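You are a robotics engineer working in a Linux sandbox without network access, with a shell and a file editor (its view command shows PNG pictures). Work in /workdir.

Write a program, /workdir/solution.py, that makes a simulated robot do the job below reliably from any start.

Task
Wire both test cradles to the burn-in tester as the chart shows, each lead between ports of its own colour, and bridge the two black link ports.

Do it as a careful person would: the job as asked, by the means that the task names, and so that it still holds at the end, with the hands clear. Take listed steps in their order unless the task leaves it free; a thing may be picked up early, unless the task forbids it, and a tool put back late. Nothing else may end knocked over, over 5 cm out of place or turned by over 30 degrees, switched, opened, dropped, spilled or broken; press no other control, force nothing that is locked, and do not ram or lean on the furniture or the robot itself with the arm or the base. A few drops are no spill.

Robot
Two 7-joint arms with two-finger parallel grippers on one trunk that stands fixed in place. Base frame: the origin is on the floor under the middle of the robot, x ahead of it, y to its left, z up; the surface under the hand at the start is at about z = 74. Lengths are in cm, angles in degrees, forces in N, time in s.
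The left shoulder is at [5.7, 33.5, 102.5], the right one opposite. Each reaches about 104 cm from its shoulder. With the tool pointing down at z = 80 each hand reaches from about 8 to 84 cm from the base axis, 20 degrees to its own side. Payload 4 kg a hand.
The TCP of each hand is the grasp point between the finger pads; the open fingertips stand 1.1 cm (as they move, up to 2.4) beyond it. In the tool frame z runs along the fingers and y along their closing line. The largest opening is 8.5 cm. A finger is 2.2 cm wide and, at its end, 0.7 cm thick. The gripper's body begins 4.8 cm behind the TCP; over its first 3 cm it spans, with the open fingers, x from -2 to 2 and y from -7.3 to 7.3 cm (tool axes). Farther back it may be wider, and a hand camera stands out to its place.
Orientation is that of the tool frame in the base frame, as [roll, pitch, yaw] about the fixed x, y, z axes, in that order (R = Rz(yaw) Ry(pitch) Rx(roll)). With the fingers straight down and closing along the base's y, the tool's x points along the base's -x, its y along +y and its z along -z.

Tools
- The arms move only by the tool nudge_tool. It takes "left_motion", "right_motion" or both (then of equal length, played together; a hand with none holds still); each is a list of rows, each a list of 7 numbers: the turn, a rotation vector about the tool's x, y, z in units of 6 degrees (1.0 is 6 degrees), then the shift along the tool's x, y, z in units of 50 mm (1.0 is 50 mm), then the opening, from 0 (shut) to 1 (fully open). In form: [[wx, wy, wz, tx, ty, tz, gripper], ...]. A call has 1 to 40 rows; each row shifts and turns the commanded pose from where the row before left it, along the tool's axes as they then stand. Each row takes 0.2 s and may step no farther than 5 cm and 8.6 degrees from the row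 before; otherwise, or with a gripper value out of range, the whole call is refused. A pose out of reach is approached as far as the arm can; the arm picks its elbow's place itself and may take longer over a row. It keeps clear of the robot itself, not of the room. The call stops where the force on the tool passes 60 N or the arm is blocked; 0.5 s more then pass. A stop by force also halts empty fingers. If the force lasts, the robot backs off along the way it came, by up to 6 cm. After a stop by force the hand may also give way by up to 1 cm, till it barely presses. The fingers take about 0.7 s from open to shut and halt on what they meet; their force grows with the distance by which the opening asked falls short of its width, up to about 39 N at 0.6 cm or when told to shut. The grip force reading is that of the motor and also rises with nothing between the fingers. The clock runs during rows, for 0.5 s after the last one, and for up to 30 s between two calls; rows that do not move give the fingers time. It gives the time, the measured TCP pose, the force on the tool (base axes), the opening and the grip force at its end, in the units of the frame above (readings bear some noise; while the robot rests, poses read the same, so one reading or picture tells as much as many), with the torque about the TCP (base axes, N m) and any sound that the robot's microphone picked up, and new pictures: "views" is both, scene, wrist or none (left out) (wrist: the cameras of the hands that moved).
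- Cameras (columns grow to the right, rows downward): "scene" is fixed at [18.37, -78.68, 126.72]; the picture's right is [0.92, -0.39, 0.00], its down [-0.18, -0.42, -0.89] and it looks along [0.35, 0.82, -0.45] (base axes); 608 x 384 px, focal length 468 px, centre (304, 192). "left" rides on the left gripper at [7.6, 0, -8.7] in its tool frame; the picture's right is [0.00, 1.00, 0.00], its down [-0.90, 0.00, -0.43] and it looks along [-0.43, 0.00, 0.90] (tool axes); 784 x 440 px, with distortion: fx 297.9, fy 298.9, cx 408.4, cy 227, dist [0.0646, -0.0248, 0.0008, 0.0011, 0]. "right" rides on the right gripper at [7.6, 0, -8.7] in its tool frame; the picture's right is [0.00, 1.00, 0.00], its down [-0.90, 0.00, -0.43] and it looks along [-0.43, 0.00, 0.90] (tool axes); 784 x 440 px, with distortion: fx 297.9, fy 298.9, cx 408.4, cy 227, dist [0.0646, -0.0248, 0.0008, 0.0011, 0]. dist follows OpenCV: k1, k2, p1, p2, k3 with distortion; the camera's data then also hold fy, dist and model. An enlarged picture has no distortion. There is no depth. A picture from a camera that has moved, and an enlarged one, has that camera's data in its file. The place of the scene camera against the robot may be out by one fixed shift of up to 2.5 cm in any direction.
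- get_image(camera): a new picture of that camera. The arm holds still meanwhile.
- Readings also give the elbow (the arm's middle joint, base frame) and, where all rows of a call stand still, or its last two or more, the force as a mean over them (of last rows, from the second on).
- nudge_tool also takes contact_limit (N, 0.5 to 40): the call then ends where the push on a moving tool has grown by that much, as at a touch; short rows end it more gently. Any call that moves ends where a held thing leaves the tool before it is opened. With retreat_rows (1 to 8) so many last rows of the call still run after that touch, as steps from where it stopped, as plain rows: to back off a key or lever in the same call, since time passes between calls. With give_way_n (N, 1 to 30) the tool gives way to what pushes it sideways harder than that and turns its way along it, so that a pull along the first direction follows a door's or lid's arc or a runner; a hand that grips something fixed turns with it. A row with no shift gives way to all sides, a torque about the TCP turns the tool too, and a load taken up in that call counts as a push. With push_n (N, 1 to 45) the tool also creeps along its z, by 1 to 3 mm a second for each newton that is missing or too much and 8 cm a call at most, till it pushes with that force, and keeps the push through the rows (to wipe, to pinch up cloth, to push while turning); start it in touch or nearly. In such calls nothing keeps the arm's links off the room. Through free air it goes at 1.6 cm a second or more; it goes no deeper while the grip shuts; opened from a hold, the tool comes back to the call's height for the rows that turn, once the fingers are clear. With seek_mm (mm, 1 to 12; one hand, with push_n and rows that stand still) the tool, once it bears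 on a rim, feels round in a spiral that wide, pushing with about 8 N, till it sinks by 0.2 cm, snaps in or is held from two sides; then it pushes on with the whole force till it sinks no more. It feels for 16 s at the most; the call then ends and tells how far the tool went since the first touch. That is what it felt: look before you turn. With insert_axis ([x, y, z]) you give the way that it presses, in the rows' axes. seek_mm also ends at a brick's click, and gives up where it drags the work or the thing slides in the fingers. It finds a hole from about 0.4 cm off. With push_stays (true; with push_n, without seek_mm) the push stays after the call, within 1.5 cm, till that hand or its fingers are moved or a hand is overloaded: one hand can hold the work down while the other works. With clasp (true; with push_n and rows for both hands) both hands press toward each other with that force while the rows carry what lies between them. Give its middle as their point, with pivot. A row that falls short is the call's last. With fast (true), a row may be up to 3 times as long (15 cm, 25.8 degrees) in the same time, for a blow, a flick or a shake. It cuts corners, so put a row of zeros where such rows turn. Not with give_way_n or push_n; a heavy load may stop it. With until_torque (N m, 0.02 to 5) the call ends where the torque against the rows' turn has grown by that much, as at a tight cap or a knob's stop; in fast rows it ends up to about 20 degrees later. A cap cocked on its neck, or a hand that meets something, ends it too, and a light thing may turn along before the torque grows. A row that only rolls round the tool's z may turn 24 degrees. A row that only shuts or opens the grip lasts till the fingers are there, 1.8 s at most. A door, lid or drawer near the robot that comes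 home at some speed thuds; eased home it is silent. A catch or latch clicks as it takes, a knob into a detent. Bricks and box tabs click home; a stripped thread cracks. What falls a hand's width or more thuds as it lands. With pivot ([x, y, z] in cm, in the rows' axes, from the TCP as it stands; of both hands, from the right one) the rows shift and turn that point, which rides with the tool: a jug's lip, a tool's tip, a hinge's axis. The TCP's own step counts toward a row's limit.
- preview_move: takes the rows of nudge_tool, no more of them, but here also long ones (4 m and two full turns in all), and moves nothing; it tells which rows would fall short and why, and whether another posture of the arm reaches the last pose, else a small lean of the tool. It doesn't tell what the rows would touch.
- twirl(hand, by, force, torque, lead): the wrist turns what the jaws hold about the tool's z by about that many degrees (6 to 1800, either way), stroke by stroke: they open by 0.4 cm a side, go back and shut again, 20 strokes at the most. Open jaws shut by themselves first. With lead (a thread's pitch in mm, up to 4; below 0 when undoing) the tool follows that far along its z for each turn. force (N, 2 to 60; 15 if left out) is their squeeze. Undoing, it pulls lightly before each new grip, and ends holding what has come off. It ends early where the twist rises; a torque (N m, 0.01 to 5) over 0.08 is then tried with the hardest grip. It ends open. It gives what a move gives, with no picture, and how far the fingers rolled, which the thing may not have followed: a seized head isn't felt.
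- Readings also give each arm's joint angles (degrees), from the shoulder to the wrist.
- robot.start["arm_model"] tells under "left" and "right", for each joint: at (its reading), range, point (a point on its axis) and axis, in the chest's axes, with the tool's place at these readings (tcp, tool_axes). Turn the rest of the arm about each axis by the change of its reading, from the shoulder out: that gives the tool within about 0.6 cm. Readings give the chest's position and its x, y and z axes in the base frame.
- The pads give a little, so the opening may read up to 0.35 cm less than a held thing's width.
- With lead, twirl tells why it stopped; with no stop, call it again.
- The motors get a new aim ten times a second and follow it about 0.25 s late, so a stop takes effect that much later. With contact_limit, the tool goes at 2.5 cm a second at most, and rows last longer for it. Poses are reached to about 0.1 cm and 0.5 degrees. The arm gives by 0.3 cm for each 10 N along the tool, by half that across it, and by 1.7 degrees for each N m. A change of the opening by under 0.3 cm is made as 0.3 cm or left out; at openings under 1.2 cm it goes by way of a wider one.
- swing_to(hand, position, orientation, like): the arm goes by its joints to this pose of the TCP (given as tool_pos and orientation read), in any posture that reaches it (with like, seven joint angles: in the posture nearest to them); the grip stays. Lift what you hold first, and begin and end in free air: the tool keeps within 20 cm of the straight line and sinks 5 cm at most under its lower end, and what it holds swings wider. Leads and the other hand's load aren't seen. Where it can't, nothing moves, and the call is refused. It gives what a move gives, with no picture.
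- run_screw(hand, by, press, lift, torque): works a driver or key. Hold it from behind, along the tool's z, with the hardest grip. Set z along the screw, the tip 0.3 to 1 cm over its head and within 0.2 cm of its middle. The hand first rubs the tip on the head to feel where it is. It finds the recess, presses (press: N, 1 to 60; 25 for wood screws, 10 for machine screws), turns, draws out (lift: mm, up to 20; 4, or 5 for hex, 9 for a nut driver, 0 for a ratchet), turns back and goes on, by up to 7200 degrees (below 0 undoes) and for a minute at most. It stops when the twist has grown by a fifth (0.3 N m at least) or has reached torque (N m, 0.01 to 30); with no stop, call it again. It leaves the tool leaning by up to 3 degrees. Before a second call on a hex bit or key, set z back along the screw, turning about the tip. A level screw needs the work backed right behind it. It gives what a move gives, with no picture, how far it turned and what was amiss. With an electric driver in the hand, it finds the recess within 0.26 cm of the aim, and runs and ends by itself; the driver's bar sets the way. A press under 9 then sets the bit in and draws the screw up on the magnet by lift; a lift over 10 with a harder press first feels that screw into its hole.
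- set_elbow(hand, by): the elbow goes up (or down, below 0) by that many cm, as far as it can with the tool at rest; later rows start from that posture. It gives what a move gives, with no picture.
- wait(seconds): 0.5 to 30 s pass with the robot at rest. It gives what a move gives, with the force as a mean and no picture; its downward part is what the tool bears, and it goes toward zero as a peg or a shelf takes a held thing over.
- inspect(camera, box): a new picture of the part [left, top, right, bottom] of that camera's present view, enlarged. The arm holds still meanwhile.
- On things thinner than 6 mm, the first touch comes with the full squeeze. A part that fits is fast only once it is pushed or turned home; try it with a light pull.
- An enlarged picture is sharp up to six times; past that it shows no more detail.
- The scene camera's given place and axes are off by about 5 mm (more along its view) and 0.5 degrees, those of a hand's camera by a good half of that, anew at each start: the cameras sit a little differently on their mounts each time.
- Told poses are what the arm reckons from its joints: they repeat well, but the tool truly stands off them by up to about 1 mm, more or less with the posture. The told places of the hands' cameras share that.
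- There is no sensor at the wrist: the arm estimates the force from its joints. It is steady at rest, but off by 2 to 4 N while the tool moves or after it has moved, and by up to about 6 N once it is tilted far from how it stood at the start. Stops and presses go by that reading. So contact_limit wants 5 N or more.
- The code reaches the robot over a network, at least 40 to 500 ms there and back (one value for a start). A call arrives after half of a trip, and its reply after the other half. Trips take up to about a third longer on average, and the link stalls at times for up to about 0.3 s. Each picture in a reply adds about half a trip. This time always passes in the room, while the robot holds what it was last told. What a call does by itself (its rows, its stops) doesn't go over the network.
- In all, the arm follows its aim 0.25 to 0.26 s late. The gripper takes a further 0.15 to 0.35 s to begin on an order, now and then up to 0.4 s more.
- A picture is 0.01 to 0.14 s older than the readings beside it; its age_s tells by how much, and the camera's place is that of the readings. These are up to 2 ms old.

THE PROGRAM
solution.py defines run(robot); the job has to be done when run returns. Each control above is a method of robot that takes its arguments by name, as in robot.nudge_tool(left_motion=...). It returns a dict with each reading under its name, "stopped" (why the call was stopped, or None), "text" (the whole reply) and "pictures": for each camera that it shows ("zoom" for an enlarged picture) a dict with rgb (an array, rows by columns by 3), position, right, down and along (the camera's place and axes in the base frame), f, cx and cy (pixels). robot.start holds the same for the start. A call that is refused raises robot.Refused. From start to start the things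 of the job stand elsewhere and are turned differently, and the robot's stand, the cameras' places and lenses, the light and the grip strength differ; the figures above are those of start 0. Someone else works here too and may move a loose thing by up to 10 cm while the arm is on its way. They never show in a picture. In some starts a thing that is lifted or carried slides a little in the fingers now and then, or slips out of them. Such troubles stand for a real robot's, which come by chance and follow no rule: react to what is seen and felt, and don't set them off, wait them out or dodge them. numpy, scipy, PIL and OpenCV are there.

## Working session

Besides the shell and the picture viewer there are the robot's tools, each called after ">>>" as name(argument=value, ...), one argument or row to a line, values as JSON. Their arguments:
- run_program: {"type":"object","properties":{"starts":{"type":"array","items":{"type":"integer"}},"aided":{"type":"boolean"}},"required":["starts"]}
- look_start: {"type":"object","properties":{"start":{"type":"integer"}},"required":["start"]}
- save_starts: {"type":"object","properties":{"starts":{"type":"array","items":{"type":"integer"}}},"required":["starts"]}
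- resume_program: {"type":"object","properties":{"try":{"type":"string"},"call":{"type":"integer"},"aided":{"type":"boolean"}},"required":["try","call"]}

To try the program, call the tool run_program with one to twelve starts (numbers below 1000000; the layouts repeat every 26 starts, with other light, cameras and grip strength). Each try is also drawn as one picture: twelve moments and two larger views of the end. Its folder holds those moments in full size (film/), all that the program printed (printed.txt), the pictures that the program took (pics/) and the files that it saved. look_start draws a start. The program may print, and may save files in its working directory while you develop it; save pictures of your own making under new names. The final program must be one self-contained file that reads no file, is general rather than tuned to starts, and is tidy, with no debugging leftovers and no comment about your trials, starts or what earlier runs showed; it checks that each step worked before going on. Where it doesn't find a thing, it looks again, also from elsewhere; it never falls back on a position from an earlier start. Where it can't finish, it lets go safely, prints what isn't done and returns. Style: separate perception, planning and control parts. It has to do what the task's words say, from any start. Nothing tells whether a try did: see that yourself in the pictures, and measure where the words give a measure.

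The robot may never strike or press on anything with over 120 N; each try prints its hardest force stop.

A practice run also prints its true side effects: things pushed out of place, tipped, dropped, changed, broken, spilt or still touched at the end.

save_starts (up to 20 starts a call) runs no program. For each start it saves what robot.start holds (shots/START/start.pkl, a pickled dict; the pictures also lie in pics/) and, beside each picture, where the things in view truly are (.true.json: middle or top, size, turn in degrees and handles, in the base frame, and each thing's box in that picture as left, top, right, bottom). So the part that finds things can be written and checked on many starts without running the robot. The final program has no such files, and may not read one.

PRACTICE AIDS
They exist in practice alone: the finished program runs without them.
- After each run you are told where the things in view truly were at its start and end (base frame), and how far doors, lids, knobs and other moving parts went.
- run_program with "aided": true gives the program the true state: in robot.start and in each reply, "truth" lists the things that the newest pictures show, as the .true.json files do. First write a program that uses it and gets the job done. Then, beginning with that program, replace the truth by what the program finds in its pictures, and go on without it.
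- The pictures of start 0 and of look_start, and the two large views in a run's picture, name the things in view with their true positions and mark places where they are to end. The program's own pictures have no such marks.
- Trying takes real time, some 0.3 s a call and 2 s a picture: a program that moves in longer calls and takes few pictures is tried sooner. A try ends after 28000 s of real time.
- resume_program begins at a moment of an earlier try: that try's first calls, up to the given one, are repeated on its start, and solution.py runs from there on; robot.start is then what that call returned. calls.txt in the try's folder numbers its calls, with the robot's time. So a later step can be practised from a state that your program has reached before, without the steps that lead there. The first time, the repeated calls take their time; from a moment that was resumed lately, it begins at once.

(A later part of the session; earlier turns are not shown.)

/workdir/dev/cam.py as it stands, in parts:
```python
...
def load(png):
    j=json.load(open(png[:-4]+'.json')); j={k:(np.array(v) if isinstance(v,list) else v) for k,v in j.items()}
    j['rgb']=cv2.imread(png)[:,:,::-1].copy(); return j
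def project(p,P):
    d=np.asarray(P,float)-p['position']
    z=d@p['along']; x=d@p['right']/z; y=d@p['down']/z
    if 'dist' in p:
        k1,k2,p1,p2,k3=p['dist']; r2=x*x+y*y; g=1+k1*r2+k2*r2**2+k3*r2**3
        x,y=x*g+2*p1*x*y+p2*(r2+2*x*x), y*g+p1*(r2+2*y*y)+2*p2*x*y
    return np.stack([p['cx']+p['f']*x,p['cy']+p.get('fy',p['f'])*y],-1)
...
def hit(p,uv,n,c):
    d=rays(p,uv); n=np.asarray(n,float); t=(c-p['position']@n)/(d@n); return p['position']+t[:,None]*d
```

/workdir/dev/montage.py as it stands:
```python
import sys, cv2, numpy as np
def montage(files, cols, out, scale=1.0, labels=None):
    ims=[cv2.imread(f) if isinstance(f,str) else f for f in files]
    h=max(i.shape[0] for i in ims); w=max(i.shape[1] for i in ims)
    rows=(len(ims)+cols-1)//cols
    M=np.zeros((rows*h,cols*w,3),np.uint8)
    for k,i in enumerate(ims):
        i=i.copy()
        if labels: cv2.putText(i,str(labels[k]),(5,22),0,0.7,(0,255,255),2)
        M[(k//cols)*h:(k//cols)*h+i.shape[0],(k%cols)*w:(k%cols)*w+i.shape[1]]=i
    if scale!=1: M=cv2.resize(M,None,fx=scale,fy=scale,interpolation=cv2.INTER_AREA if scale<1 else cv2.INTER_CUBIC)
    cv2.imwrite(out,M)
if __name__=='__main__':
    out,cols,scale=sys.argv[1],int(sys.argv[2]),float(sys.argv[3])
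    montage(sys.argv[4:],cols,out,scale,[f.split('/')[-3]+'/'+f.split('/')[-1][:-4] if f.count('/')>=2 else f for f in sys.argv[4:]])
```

View /workdir/view/m1.png

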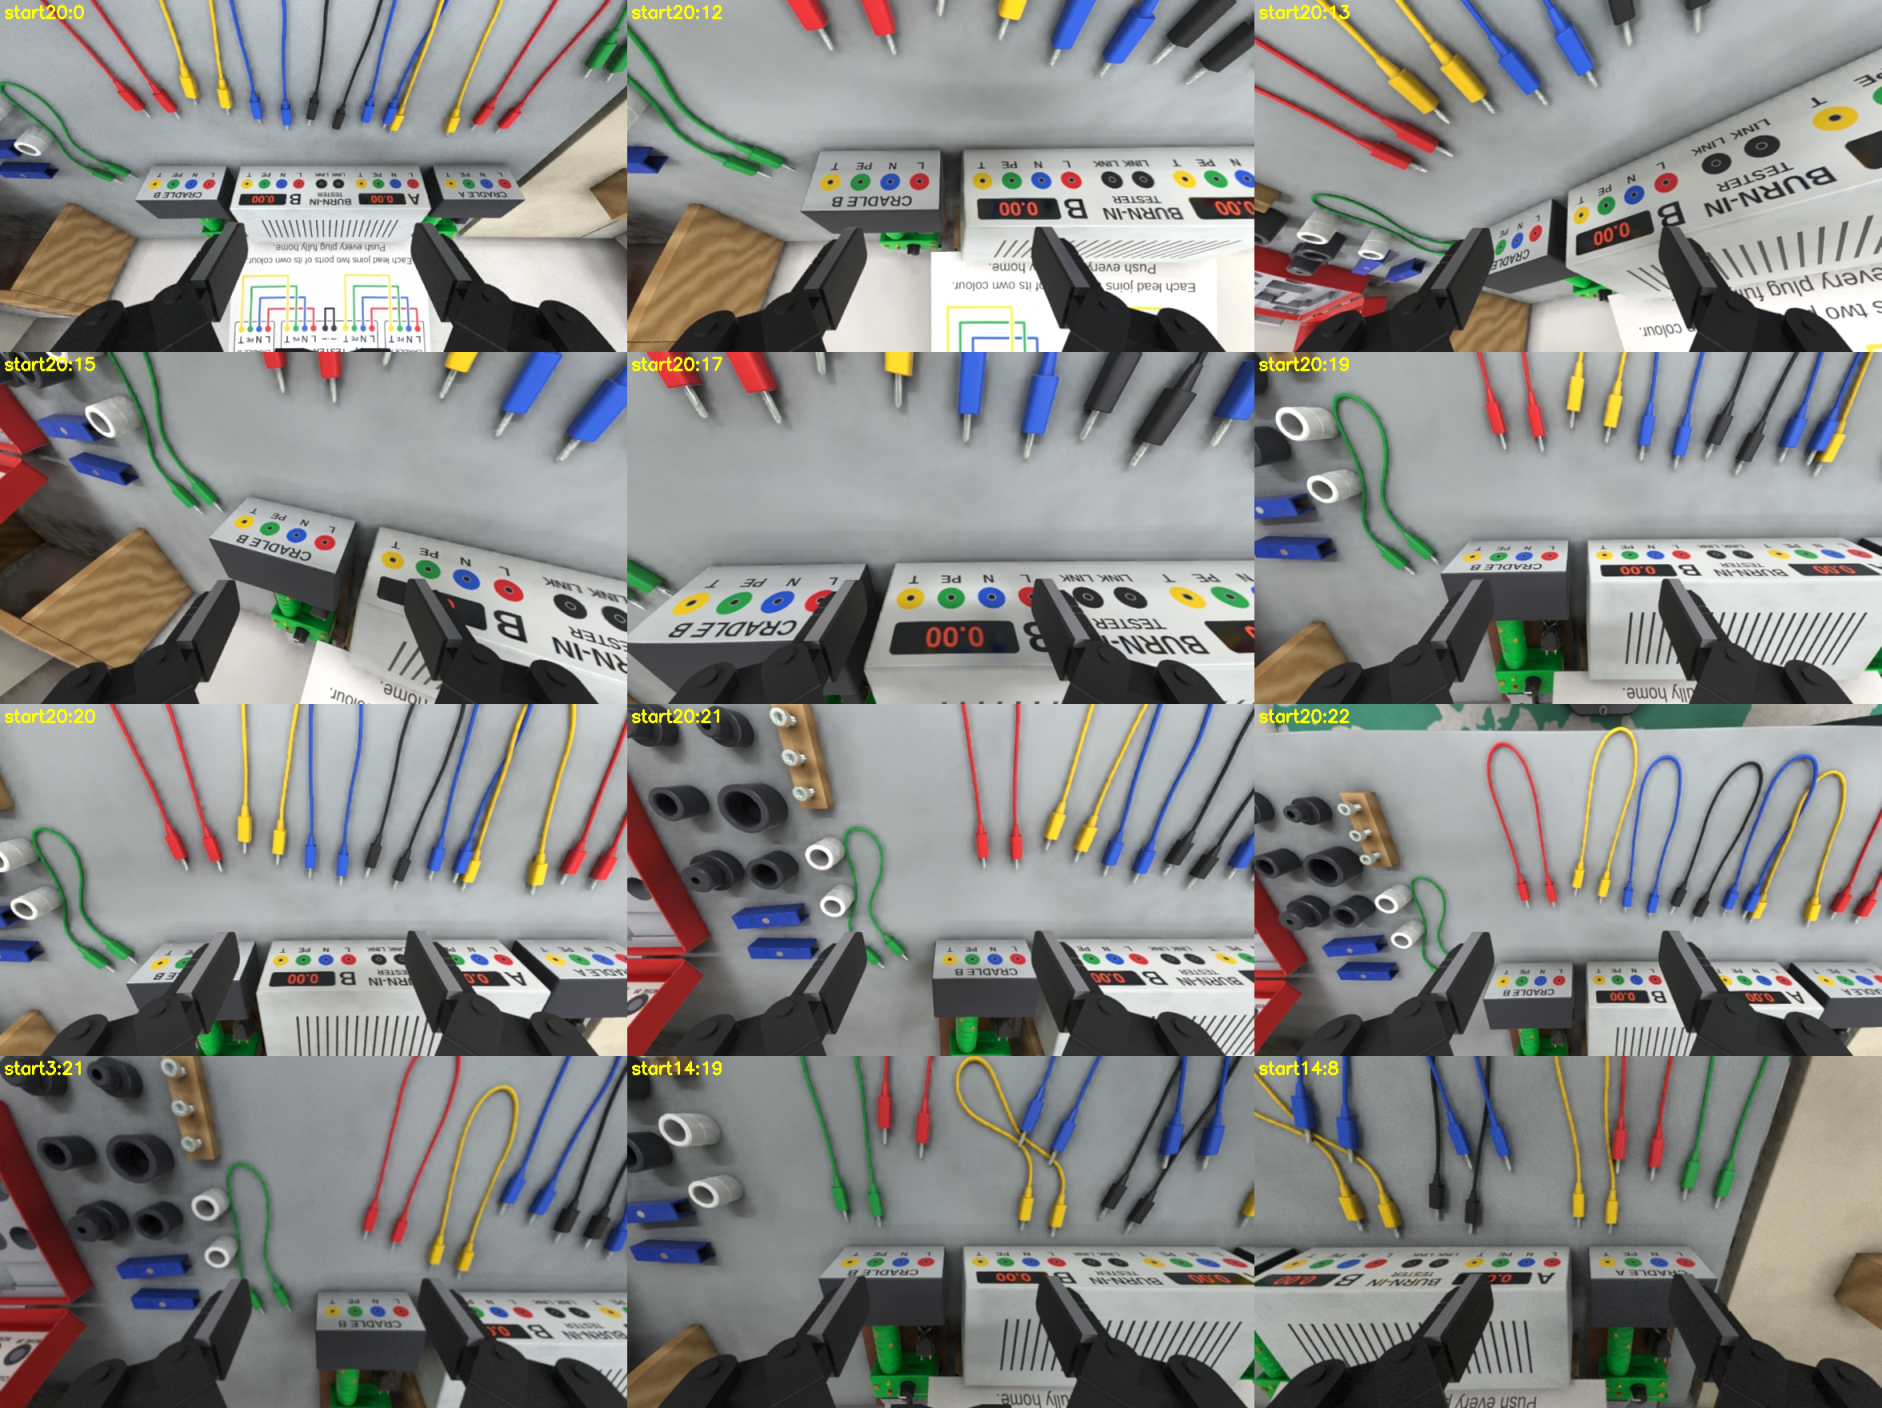

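```bash
cd /workdir; df -h . | tail -1; python3 - <<'E'
import sys; sys.path.insert(0,'dev')
from cam import *
p=load('runs/003_start0/pics/007_zoom.png')
c=hit(p,(199,644-443),[1,0,0],64.3)[0]
r=np.arange(0,1.4,0.025); a=np.linspace(0,2*np.pi,60,endpoint=False)
P=c+np.stack([0*r[:,None]*a,r[:,None]*np.cos(a),r[:,None]*np.sin(a)],-1)
uv=project(p,P).astype(np.float32)-0.5
v=cv2.remap(p['rgb'].min(2),uv[...,0],uv[...,1],1).mean(1)
print([(round(float(x),3),int(y)) for x,y in zip(r,v)])
import pickle
for s in range(4):
    d=pickle.load(open(f'shots/{s}/start.pkl','rb'))
    from scipy.spatial.transform import Rotation as R
    for h in('left','right'):
        Rt=R.from_euler('xyz',d[h+'_orientation'],degrees=True).as_matrix(); q=d['pictures'][h]
        print(Rt.T@(q['position']-d[h+'_tool_pos']),Rt.T@q['along'])
a=load('runs/006_start20/pics/003_left.png')
E
python3 - <<'E'
import cv2,numpy as np
a=cv2.imread('/workdir/runs/005_start0/pics/008_zoom.png')[:,250:540]; b=cv2.imread('/workdir/runs/004_start0/pics/008_zoom.png')[:,250:540];c=cv2.imread('/workdir/runs/004_start0/pics/012_zoom.png')[:,250:540]
cv2.imwrite('/workdir/view/m1.png',cv2.resize(((np.hstack([a,b,c])/255.)**0.7*255).astype('uint8'),None,fx=2,fy=2,interpolation=cv2.INTER_CUBIC))
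E
```

```text
/dev/vda        252G  1.6G   80G   2% /
[(0.0, 35), (0.025, 34), (0.05, 33), (0.075, 33), (0.1, 32), (0.125, 32), (0.15, 32), (0.175, 33), (0.2, 39), (0.225, 55), (0.25, 78), (0.275, 92), (0.3, 90), (0.325, 73), (0.35, 53), (0.375, 42), (0.4, 37), (0.425, 36), (0.45, 36), (0.475, 35), (0.5, 35), (0.525, 35), (0.55, 35), (0.575, 35), (0.6, 35), (0.625, 35), (0.65, 35), (0.675, 35), (0.7, 35), (0.725, 35), (0.75, 35), (0.775, 34), (0.8, 35), (0.825, 35), (0.85, 35), (0.875, 35), (0.9, 35), (0.925, 36), (0.95, 37), (0.975, 46), (1.0, 69), (1.025, 101), (1.05, 125), (1.075, 133), (1.1, 133), (1.125, 133), (1.15, 133), (1.175, 133), (1.2, 132), (1.225, 132), (1.25, 132), (1.275, 132), (1.3, 132), (1.325, 131), (1.35, 131), (1.375, 131)]
[ 7.58       -0.06514937 -8.67989951] [-4.31700000e-01  1.74462851e-04  9.02101069e-01]
[ 7.62517863e+00  3.28196410e-03 -8.68670479e+00] [-4.31876466e-01  5.48983224e-04  9.01947607e-01]
[ 7.53489141  0.04       -8.66316405] [-0.43082575  0.0019      0.90235331]
[ 7.61005822  0.02671799 -8.68      ] [-4.30899344e-01  7.52061993e-04  9.02400000e-01]
[ 7.65485632  0.09       -8.68337346] [-0.42992488 -0.0018      0.90285174]
[ 7.65  0.01 -8.72] [-0.4297 -0.003   0.903 ]
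[ 7.61  0.08 -8.69] [-4.311e-01  4.000e-04  9.023e-01]
[ 7.61995349 -0.01814987 -8.6800449 ] [-4.31296900e-01  5.77944929e-04  9.02302383e-01]
```

View /workdir/view/m1.png

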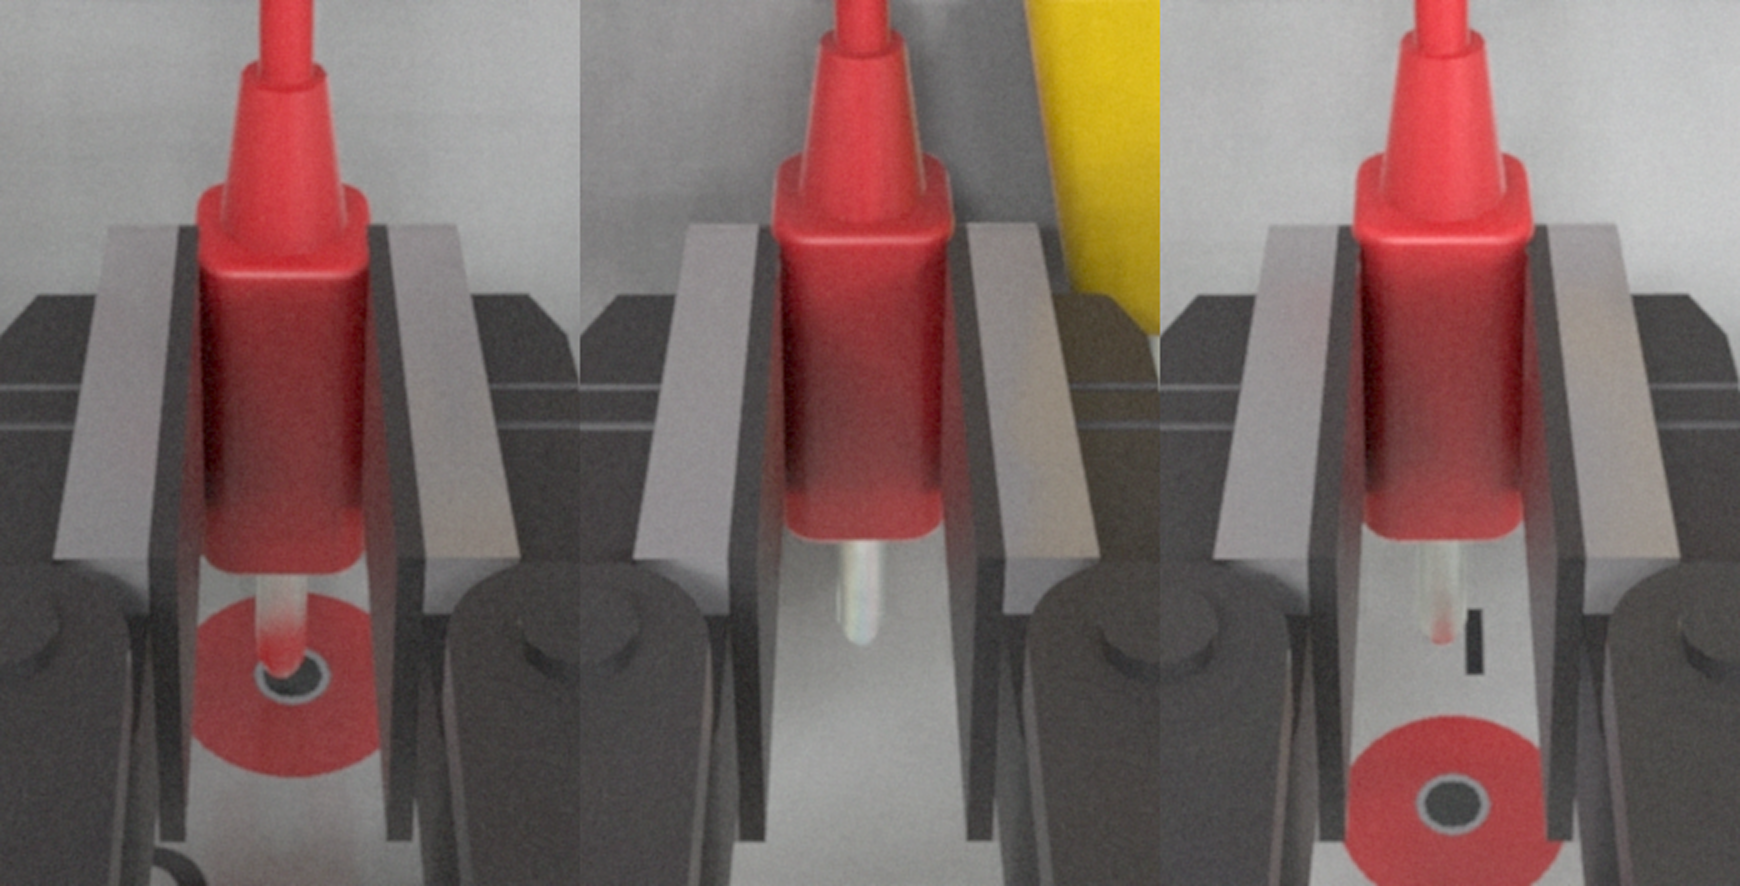

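```bash
cd /workdir; mkdir -p src; cat > src/a_model.py <<'E'
"""Wire two test cradles to a burn-in tester and bridge its link ports.

Parts of this file:
  models      what the plugs, the ports and the gripper look like
  perception  camera calibration, port map, loose plugs, cords, obstacles
  planning    which plug to take next, how to reach it and where to put it
  control     arm motion, picking, plugging in, and the job itself

Lengths are in cm, angles in degrees, forces in N.
"""
import itertools
from dataclasses import dataclass, field

import cv2
import numpy as np
from scipy import ndimage
from scipy.optimize import least_squares
from scipy.spatial import cKDTree
from scipy.spatial.transform import Rotation

# ======================================================================
# Models
# ======================================================================

UP = np.array([0.0, 0.0, 1.0])
SIDE = {"left": 1.0, "right": -1.0}

RED, BLUE, GREEN, YELLOW, BLACK = range(1, 6)
COLOUR_NAME = {RED: "red", BLUE: "blue", GREEN: "green", YELLOW: "yellow", BLACK: "black"}
HUE_RANGE = {RED: (342, 376), BLUE: (208, 242), GREEN: (112, 152), YELLOW: (38, 62)}

# The ports from left to right, and the pairs of them that the chart joins.
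CHANNEL = (RED, BLUE, GREEN, YELLOW)
PORT_COLOUR = CHANNEL * 2 + (BLACK, BLACK) + CHANNEL * 2
PORT_PANEL = ("cradle A",) * 4 + ("tester",) * 10 + ("cradle B",) * 4
CHART = [(k, k + 4) for k in (0, 1, 2, 3, 10, 11, 12, 13)] + [(8, 9)]
PANEL_HEIGHT = {"cradle A": 7.6, "tester": 9.2, "cradle B": 7.6}
PANEL_BORDER = 2.6
NOMINAL_TABLE = 74.0
PORT_HEIGHT = 4.2
PORT_PITCH = 3.0
HOLE_RADIUS, RING_RADIUS, DISC_RADIUS = 0.24, 0.33, 1.0

# A plug's frame: origin in the middle of its body, x toward the pin.
BODY_HALF_LENGTH, BODY_HALF_WIDTH, BODY_ROUNDING = 1.4, 0.65, 0.2
PIN_TIP, PIN_RADIUS = 3.0, 0.2
SLEEVE_END, SLEEVE_RADII = -2.5, (0.45, 0.3)
CORD_RADIUS, CORD_LENGTH = 0.2, 38.0

FULL_OPENING = 8.5
PAD_HALF_LENGTH = 1.1
# Height over the fingertips, reach beyond the pad's face, half width of the finger.
FINGER_PROFILE = np.array([
    (0.0, 0.8, 1.1), (0.55, 0.8, 1.1), (0.7, 1.25, 1.1), (3.2, 1.55, 1.35), (3.7, 1.7, 1.95),
    (4.4, 3.1, 1.95), (5.1, 3.3, 1.95), (8.7, 5.9, 2.0), (10.5, 5.9, 3.9)])


class Pose:
    """A rigid frame given by its origin p and the columns of R."""

    def __init__(self, p, R):
        self.p, self.R = np.array(p, float), np.array(R, float)

    def __matmul__(self, other):
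        return Pose(self.to_world(other.p), self.R @ other.R)

    def inverse(self):
        return Pose(-self.p @ self.R, self.R.T)

    def to_world(self, points):
        return np.asarray(points, float) @ self.R.T + self.p

    def to_local(self, points):
        return (np.asarray(points, float) - self.p) @ self.R

    def shifted(self, by):
        return Pose(self.p + by, self.R)

    def nudged(self, change):
        """The frame after a shift and a turn (six numbers) along its own axes."""
        return self @ Pose(change[:3], Rotation.from_rotvec(change[3:], degrees=True).as_matrix())

    @property
    def yaw(self):
        """Heading of a plug's x, or of the side that a tool's camera looks to."""
        return np.degrees(np.arctan2(-self.R[0, 1], self.R[1, 1]))


def turn(axis, degrees):
    return Rotation.from_euler(axis, degrees, degrees=True).as_matrix()


def wrap(degrees):
    return (degrees + 180.0) % 360.0 - 180.0


def unit(v):
    return v / np.maximum(np.linalg.norm(v, axis=-1, keepdims=True), 1e-9)


def fingers_down(yaw=0.0, tilt=0.0, roll=0.0):
    """Tool axes with the fingers pointing down, then tilted forward."""
    return turn("z", yaw) @ turn("x", roll) @ turn("y", -tilt) @ np.diag([-1.0, 1.0, -1.0])


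def fingertip_reach(opening):
    """How far the fingertips stand beyond the TCP."""
    return np.sqrt(5.75 ** 2 - (opening / 2 - 0.57) ** 2) - 3.33


def finger_solids(opening):
    """Corner points of convex solids that enclose the fingers, in the tool frame."""
    tip, pad = fingertip_reach(opening), opening / 2
    sections = [
        [(tip, pad, pad + 0.8, 1.1), (tip - 3.8, pad, pad + 0.8, 1.1)],
        [(tip - 0.6, pad + 0.5, pad + 1.3, 0.8), (tip - 3.8, pad + 0.5, pad + 1.8, 1.2)],
        [(tip - 3.7, pad + 0.1, pad + 3.0, 1.9), (-7.0, 0.6, 7.3, 2.0)]]
    return [np.array([(sx * half, side * y, z) for z, inner, outer, half in section
                      for y in (inner, outer) for sx in (-1, 1)])
            for section in sections for side in (-1, 1)]


def plug_solids():
    """Surface points of the plug's body and of its cord sleeve, both convex."""
    angles = np.radians(np.arange(0, 360, 15) + 7.5)
    circle = np.column_stack([np.cos(angles), np.sin(angles)])
    section = np.sign(circle) * (BODY_HALF_WIDTH - BODY_ROUNDING) + BODY_ROUNDING * circle

    def ring(x, outline):
        return np.column_stack([np.full(len(outline), x), outline])

    body = [ring(s * x, section * k) for s in (-1, 1)
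            for x, k in ((BODY_HALF_LENGTH, 0.92), (BODY_HALF_LENGTH - 0.06, 1.0))]
    sleeve = [ring(-BODY_HALF_LENGTH, SLEEVE_RADII[0] * circle), ring(SLEEVE_END, SLEEVE_RADII[1] * circle)]
    return np.vstack(body), np.vstack(sleeve)


PLUG_BODY, PLUG_SLEEVE = plug_solids()


E
cat > src/b_view.py <<'E'
# ======================================================================
# Perception: pictures
# ======================================================================

HIDDEN = 9


@dataclass
class Camera:
    """What has been learnt about one hand camera."""
    mount_error: np.ndarray = field(default_factory=lambda: np.zeros(6))
    table_colour: np.ndarray = None


class View:
    """One picture of a hand camera, with the tool's pose and opening at that time."""

    def __init__(self, picture, camera, tool, opening):
        axes = np.column_stack([picture["right"], picture["down"], picture["along"]])
        self.told = Pose(picture["position"], Rotation.from_matrix(axes).as_matrix())
        self.pose = self.told.nudged(camera.mount_error)
        self.tool, self.opening = tool, opening
        self.focal = np.array([picture["f"], picture.get("fy", picture["f"])])
        self.centre = np.array([picture["cx"], picture["cy"]])
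        self.dist = np.array(picture.get("dist", np.zeros(5)), float)
        rgb = np.asarray(picture["rgb"], np.float32)
        self.size = np.array(rgb.shape[1::-1])
        if camera.table_colour is None:
            camera.table_colour = np.median(rgb[20:150, 200:600].reshape(-1, 3), axis=0)
        self.rgb = rgb / camera.table_colour.astype(np.float32)
        self.fingers = self.silhouette([tool.to_world(s) for s in finger_solids(opening)], grow=5)
        self.labels = self._classify()

    def _classify(self):
        """Each pixel's lead colour, 0 for none and HIDDEN where a finger is."""
        smooth = cv2.GaussianBlur(self.rgb, (0, 0), 0.6)
        hue, saturation, value = cv2.split(cv2.cvtColor(smooth, cv2.COLOR_RGB2HSV))
        labels = np.zeros(hue.shape, np.uint8)
        background = np.median(value[~self.fingers & (saturation < 0.15)])
        labels[value < 0.58 * min(background, 1.1)] = BLACK
        for colour, (low, high) in HUE_RANGE.items():
            labels[((hue - low) % 360 < high - low) & (saturation > 0.3) & (saturation * value > 0.2)] = colour
        labels[self.fingers] = HIDDEN
        return labels

    def _distort(self, x, y):
        k1, k2, p1, p2, k3 = self.dist
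        r2 = np.minimum(x * x + y * y, 3.0)
        gain = 1 + r2 * (k1 + r2 * (k2 + r2 * k3))
        return (x * gain + 2 * p1 * x * y + p2 * (r2 + 2 * x * x),
                y * gain + 2 * p2 * x * y + p1 * (r2 + 2 * y * y))

    def project(self, points, pose=None):
        local = (pose or self.pose).to_local(points)
        depth = np.maximum(local[..., 2], 0.5)
        return np.stack(self._distort(local[..., 0] / depth, local[..., 1] / depth), -1) * self.focal + self.centre

    def rays(self, pixels):
        seen = (np.asarray(pixels, float) - self.centre) / self.focal
        ideal = seen.copy()
        for _ in range(8):
            ideal += seen - np.stack(self._distort(ideal[..., 0], ideal[..., 1]), -1)
        return np.concatenate([ideal, np.ones_like(ideal[..., :1])], -1) @ self.pose.R.T

    def on_level(self, pixels, z):
        """Where the pixels' rays meet the level plane at height z."""
        rays = self.rays(pixels)
        return self.pose.p + rays * ((z - self.pose.p[2]) / np.minimum(rays[..., 2:], -1e-3))

    def silhouette(self, solids, grow=0):
        mask = np.zeros(self.size[::-1], np.uint8)
        for solid in solids:
            outline = cv2.convexHull(np.round(self.project(solid) - 0.5).clip(-9e3, 9e3).astype(np.int32))
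            cv2.fillConvexPoly(mask, outline, 1)
        return cv2.dilate(mask, np.ones((2 * grow + 1,) * 2, np.uint8)) > 0

    def labels_at(self, points):
        return sample(self.labels, self.project(points), cv2.INTER_NEAREST, HIDDEN)


def sample(image, pixels, mode=cv2.INTER_LINEAR, outside=0):
    """The image's values at an array of pixel positions of any shape."""
    shape, flat = pixels.shape[:-1], pixels.reshape(-1, 2).astype(np.float32) - 0.5
    padded = np.zeros((len(flat) // 1024 + 1, 1024, 2), np.float32)
    padded.reshape(-1, 2)[:len(flat)] = flat
    values = cv2.remap(image, padded, None, mode, borderMode=cv2.BORDER_CONSTANT, borderValue=outside)
    return values.reshape((-1,) + image.shape[2:])[:len(flat)].reshape(shape + image.shape[2:])


# ======================================================================
# Perception: ports
# ======================================================================

class Rig:
    """The row of ports and the three boxes that carry them."""

    def __init__(self, ports):
        self.ports = np.array(ports, float)
        along = np.linalg.svd(self.ports[:, :2] - self.ports[:, :2].mean(0))[2][0]
        self.yaw = np.degrees(np.arctan(-along[0] / along[1]))
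        self.table = np.median(self.ports[:, 2]) - PORT_HEIGHT
        self.frame = Pose([*self.ports[:, :2].mean(0), self.table], turn("z", self.yaw))
        self.inward, self.leftward = self.frame.R[:, 0], self.frame.R[:, 1]

    def port_pose(self, port):
        return Pose(self.ports[port], self.frame.R)

    def seat(self, port):
        """The pose of a plug that is home in this port."""
        return self.port_pose(port).shifted(-BODY_HALF_LENGTH * self.inward)

    def in_boxes(self, points, margin=0.0):
        local, inside = self.frame.to_local(points), False
        offsets = self.frame.to_local(self.ports)[:, 1]
        for panel, height in PANEL_HEIGHT.items():
            span = offsets[np.array(PORT_PANEL) == panel]
            inside = inside | ((local[..., 0] > -margin) & (local[..., 2] < height + margin)
                               & (abs(local[..., 1] - span.mean()) < np.ptp(span) / 2 + PANEL_BORDER + margin))
        return inside


def find_rig(view):
    """A rough port map from one picture that shows all four channels, or None."""
    spots = {}
    for colour in CHANNEL:
        _, _, stats, centres = cv2.connectedComponentsWithStats((view.labels == colour).astype(np.uint8))
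        plausible = (stats[:, 4] > 25) & (stats[:, 4] < 900)
        spots[colour] = view.on_level(centres[plausible] + 0.5, NOMINAL_TABLE + PORT_HEIGHT)
    channels = []
    for first in spots[RED]:
        row = [first]
        for colour in CHANNEL[1:]:
            gaps = np.linalg.norm(spots[colour] - (row[-1] - [0, PORT_PITCH, 0]), axis=1)
            if len(gaps) and gaps.min() < 0.9:
                row.append(spots[colour][gaps.argmin()])
        if len(row) == len(CHANNEL):
            channels.append(np.array(row))
    channels.sort(key=lambda row: -row[0, 1])
    for rows in itertools.combinations(channels, 4):
        middle = (rows[1][-1] + rows[2][0]) / 2
        half = unit(rows[1][-1] - rows[2][0]) * PORT_PITCH / 2
        rig = Rig(np.vstack([rows[0], rows[1], middle + half, middle - half, rows[2], rows[3]]))
        if abs(rig.frame.to_local(rig.ports)[:, 0]).max() < 1.0:
            return rig
    return None


def locate_port(view, guess, radius, search):
    """The pixel of an empty port's middle near the guessed pose, or None.

    The panel is rectified and matched with the port's pattern out to the
    given radius; in the weakest colour channel all ports look alike.
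    """
    step = radius / 30
    ticks = step * np.arange(-30 - round(search / step), 31 + round(search / step))
    pixels = view.project(guess.to_world(np.stack(np.broadcast_arrays(0.0, ticks[None], ticks[:, None]), -1)))
    patch = sample(view.rgb.min(2), pixels)
    r = step * np.hypot(*np.mgrid[-30:31, -30:31])
    pattern = np.select([r < HOLE_RADIUS, r < RING_RADIUS, r < DISC_RADIUS], [0.25, 0.8, 0.27], 1.0)
    match = cv2.matchTemplate(patch, cv2.GaussianBlur(pattern.astype(np.float32), (0, 0), 0.04 / step),
                              cv2.TM_CCOEFF_NORMED)
    row, col = np.unravel_index(match.argmax(), match.shape)
    if match[row, col] < 0.6 or not (0 < row < len(match) - 1 and 0 < col < len(match) - 1):
        return None
    offset = [ticks[30 + i] + step * (c - a) / (2 * (2 * b - a - c) + 1e-9)
              for i, (a, b, c) in ((col, match[row, col - 1:col + 2]), (row, match[row - 1:row + 2, col]))]
    return view.project(guess.to_world([0.0, *offset]))


def calibrate(views, rig):
    """Fit the camera's mounting error and the ports to pictures from several sides.

    Returns the error, the port map in this arm's own reckoning and the number
    of sightings of each port that agree with the fit.
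    """
    corners = 1.6 * np.array([(0, a, b) for a in (-1, 0, 1) for b in (-1, 0, 1)])
    sightings = []
    for view in views:
        clear = [k for k in range(len(rig.ports))
                 if (view.labels_at(rig.port_pose(k).to_world(corners)) != HIDDEN).all()
                 and unit(rig.ports[k] - view.pose.p) @ rig.inward > 0.45]
        found = {k: locate_port(view, rig.port_pose(k), 1.25, 0.9) for k in clear}
        ports = [k for k in clear if found[k] is not None]
        if ports:
            sightings.append((view, ports, np.array([found[k] for k in ports])))
    guess = rig.frame.to_local(rig.ports)

    def unpack(x):
        local = np.column_stack([np.zeros(len(guess)), guess[:, 1], np.full(len(guess), PORT_HEIGHT)])
        return x[:6], rig.frame.nudged(x[6:12]).to_world(local + x[12:].reshape(-1, 3))

    def misses(x):
        error, ports = unpack(x)
        return [view.project(ports[seen], view.told.nudged(error)) - pixels for view, seen, pixels in sightings]

    def residuals(x):
        spread = np.concatenate([[0.3] * 3 + [0.4] * 3, [1, 1, 1, 0.1, 0.01, 1], [0.02, 0.3, 0.02] * len(guess)])
        return np.concatenate([miss.ravel() / 0.5 for miss in misses(x)] + [x / spread])

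    best = least_squares(residuals, np.zeros(12 + guess.size), loss="soft_l1", max_nfev=30).x
    support = np.zeros(len(guess), int)
    for (_, seen, _), miss in zip(sightings, misses(best)):
        support[seen] += np.linalg.norm(miss, axis=1) < 2.5
    error, ports = unpack(best)
    return error, Rig(ports), support


E
cat > dev/off.py <<'E'
import sys,glob,json,os,time
sys.path.insert(0,'/workdir/dev')
import cam as _cam
from montage import montage
for _f in sorted(glob.glob('/workdir/src/*.py')): exec(compile(open(_f).read(),_f,'exec'))
np.set_printoptions(precision=2,suppress=True,linewidth=160)
def files(run): return [f for f in sorted(glob.glob(f'/workdir/runs/{run}/pics/*.png'),key=lambda f:(int(f.split('/')[-1].split('_')[0]),f)) if '/000_' not in f]
_a=np.radians(25.53)
MOUNT=Pose([7.6,0,-8.69],np.array([[0,1,0],[-np.cos(_a),0,-np.sin(_a)],[-np.sin(_a),0,np.cos(_a)]]).T)
def mkview(f,camera,opening=8.5):
    p=_cam.load(f); told=Pose(p['position'],np.column_stack([p['right'],p['down'],p['along']]))
    return View(p,camera,told@MOUNT.inverse(),opening)
PAL=np.zeros((256,3),np.uint8); PAL[0]=(200,200,200); PAL[1]=(0,0,255);PAL[2]=(255,0,0);PAL[3]=(0,180,0);PAL[4]=(0,220,255);PAL[5]=(0,0,0);PAL[9]=(255,0,255)
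def bgr(v): return np.ascontiguousarray((v.rgb*140).clip(0,255).astype(np.uint8)[:,:,::-1])
def calib006(s):
    F=files(f'006_start{s}'); cams={'left':Camera(),'right':Camera()}
    rig0=find_rig(mkview(F[0],cams['left'])); out={}
    for h,o in(('left',1),('right',12)):
        if h=='right': mkview(F[20],cams[h])
        vs=[mkview(f,cams[h]) for f in F[o:o+7]]
        e,rig,sup=calibrate(vs,rig0); cams[h].mount_error=e
        out[h]=(cams[h],rig,sup,F[o:o+11])
    return out
E
cat > dev/t1.py <<'E'
from off import *
ims=[]
for s in(0,3,7,14,20,24):
    t=time.time(); C=calib006(s)
    for h,(c,rig,sup,F) in C.items():
        v=mkview(F[0],c)
        tip=v.project(v.tool.to_world([[1.1,-4.25,1.1],[1.1,4.25,1.1]]))
        print(s,h,c.mount_error,'yaw %.2f'%rig.yaw,rig.frame.p,sup,tip.ravel())
        im=bgr(v); 
        for q in tip:
            crop=cv2.resize(im[int(q[1])-15:int(q[1])+15,int(q[0])-20:int(q[0])+20],None,fx=6,fy=6,interpolation=cv2.INTER_CUBIC)
            cv2.drawMarker(crop,(int((20+q[0]%1)*6),int((15+q[1]%1)*6)),(0,0,255),cv2.MARKER_CROSS,12); ims.append(crop)
    print('   L-R',(C['left'][1].ports-C['right'][1].ports)[8], 'gaps',-np.diff(C['left'][1].ports[:10,1]), time.time()-t)
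montage(ims,8,'/workdir/view/m1.png')
v=mkview(F[8],c); im=bgr(v); im[cv2.Canny(v.fingers.astype('uint8')*255,50,100)>0]=(0,0,255)
v2=mkview(files('003_start0')[2],c,2.53); im2=bgr(v2); im2[cv2.Canny(v2.fingers.astype('uint8')*255,50,100)>0]=(0,0,255)
montage([im,PAL[v.labels],im2,PAL[v2.labels]],2,'/workdir/view/m2.png')
E
cd dev; python3 t1.py
```

```text
0 left [-0.08  0.27  0.51 -0.18 -0.26 -0.13] yaw 0.06 [64.61 -1.54 74.17] [3 4 5 5 5 5 4 4 3 3 3 3 1 0 0 0 0 0] [297.42 262.88 527.12 263.61]
0 right [ 0.07 -0.06  0.48 -0.1  -0.14  0.28] yaw -0.10 [64.44 -1.38 74.05] [0 0 0 0 0 0 2 2 3 3 3 4 5 5 5 5 4 4] [293.05 273.13 522.42 272.16]
   L-R [0.17 0.04 0.12] gaps [3.01 2.99 2.99 6.47 3.01 2.98 3.01 4.01 3.  ] 3.1705965995788574
3 left [ 0.4  -0.24  0.33 -0.08 -0.09 -0.25] yaw -0.09 [64.48  3.49 74.06] [3 4 5 5 5 4 4 4 3 4 4 2 0 0 0 0 0 0] [285.12 276.34 511.27 277.31]
3 right [-0.05  0.03  0.01  0.03 -0.04  0.11] yaw 0.03 [64.98  3.91 73.82] [0 0 0 0 0 0 0 0 1 1 1 1 1 1 0 0 0 0] [300.11 269.42 519.96 269.11]
   L-R [-0.5  -0.21  0.23] gaps [3.01 3.   3.01 6.48 3.02 2.99 3.02 4.   3.01] 2.9281153678894043
7 left [ 0.16  0.17  0.99 -0.24 -0.16  0.08] yaw 0.00 [69.4   8.47 73.97] [3 4 5 5 5 5 4 4 3 3 3 2 1 0 0 0 0 0] [284.81 267.67 525.16 267.46]
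7 right [-0.18 -0.05 -0.1   0.04 -0.06 -0.23] yaw -0.12 [69.53  8.67 74.03] [0 0 0 0 0 0 0 1 2 2 3 4 5 5 4 4 3 1] [304.53 270.31 522.48 271.36]
   L-R [-0.12  0.07 -0.06] gaps [3.01 3.   3.   6.48 3.02 2.99 3.01 4.01 3.  ] 3.1945993900299072
14 left [-0.02  0.15  0.69 -0.19 -0.02  0.19] yaw -0.09 [69.51  8.48 73.97] [4 4 5 5 5 5 4 4 3 3 3 3 1 0 0 0 0 0] [292.59 267.68 526.32 266.98]
14 right [-0.09  0.05 -0.04 -0.08  0.07  0.09] yaw 0.07 [69.41  8.43 74.07] [0 0 0 0 0 0 2 2 3 3 4 4 5 5 5 5 4 4] [301.01 267.9  519.86 267.61]
   L-R [ 0.11  0.17 -0.11] gaps [3.01 3.   2.99 6.49 3.02 2.99 3.   4.   2.99] 3.1478962898254395
20 left [-0.14 -0.13 -0.25 -0.04  0.02 -0.  ] yaw -0.00 [69.5   8.45 74.  ] [4 4 5 5 5 5 4 4 3 3 3 3 1 0 0 0 0 0] [304.35 271.93 519.47 272.04]
20 right [ 0.15 -0.06 -0.36  0.22  0.34  0.67] yaw -0.05 [69.64  8.45 74.21] [0 0 0 0 0 0 2 2 3 3 3 4 5 5 5 5 4 4] [296.73 272.58 509.89 269.88]
   L-R [-0.14 -0.04 -0.21] gaps [2.99 2.99 2.99 6.46 3.01 2.98 3.01 3.99 3.  ] 3.062488555908203
24 left [-0.1   0.09  0.13  0.05  0.22 -0.06] yaw 0.02 [69.44  8.51 74.  ] [4 4 5 5 5 5 4 4 3 3 3 3 1 0 0 0 0 0] [298.65 268.16 520.95 268.36]
24 right [ 0.14 -0.05  0.29  0.18 -0.43  0.27] yaw -0.17 [69.47  8.6  74.17] [0 0 0 0 0 0 2 2 3 3 4 4 5 5 5 5 4 4] [295.   273.61 520.44 272.85]
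   L-R [-0.03 -0.01 -0.17] gaps [3.   3.   3.   6.49 3.02 2.99 3.   4.01 3.01] 3.3217387199401855
```

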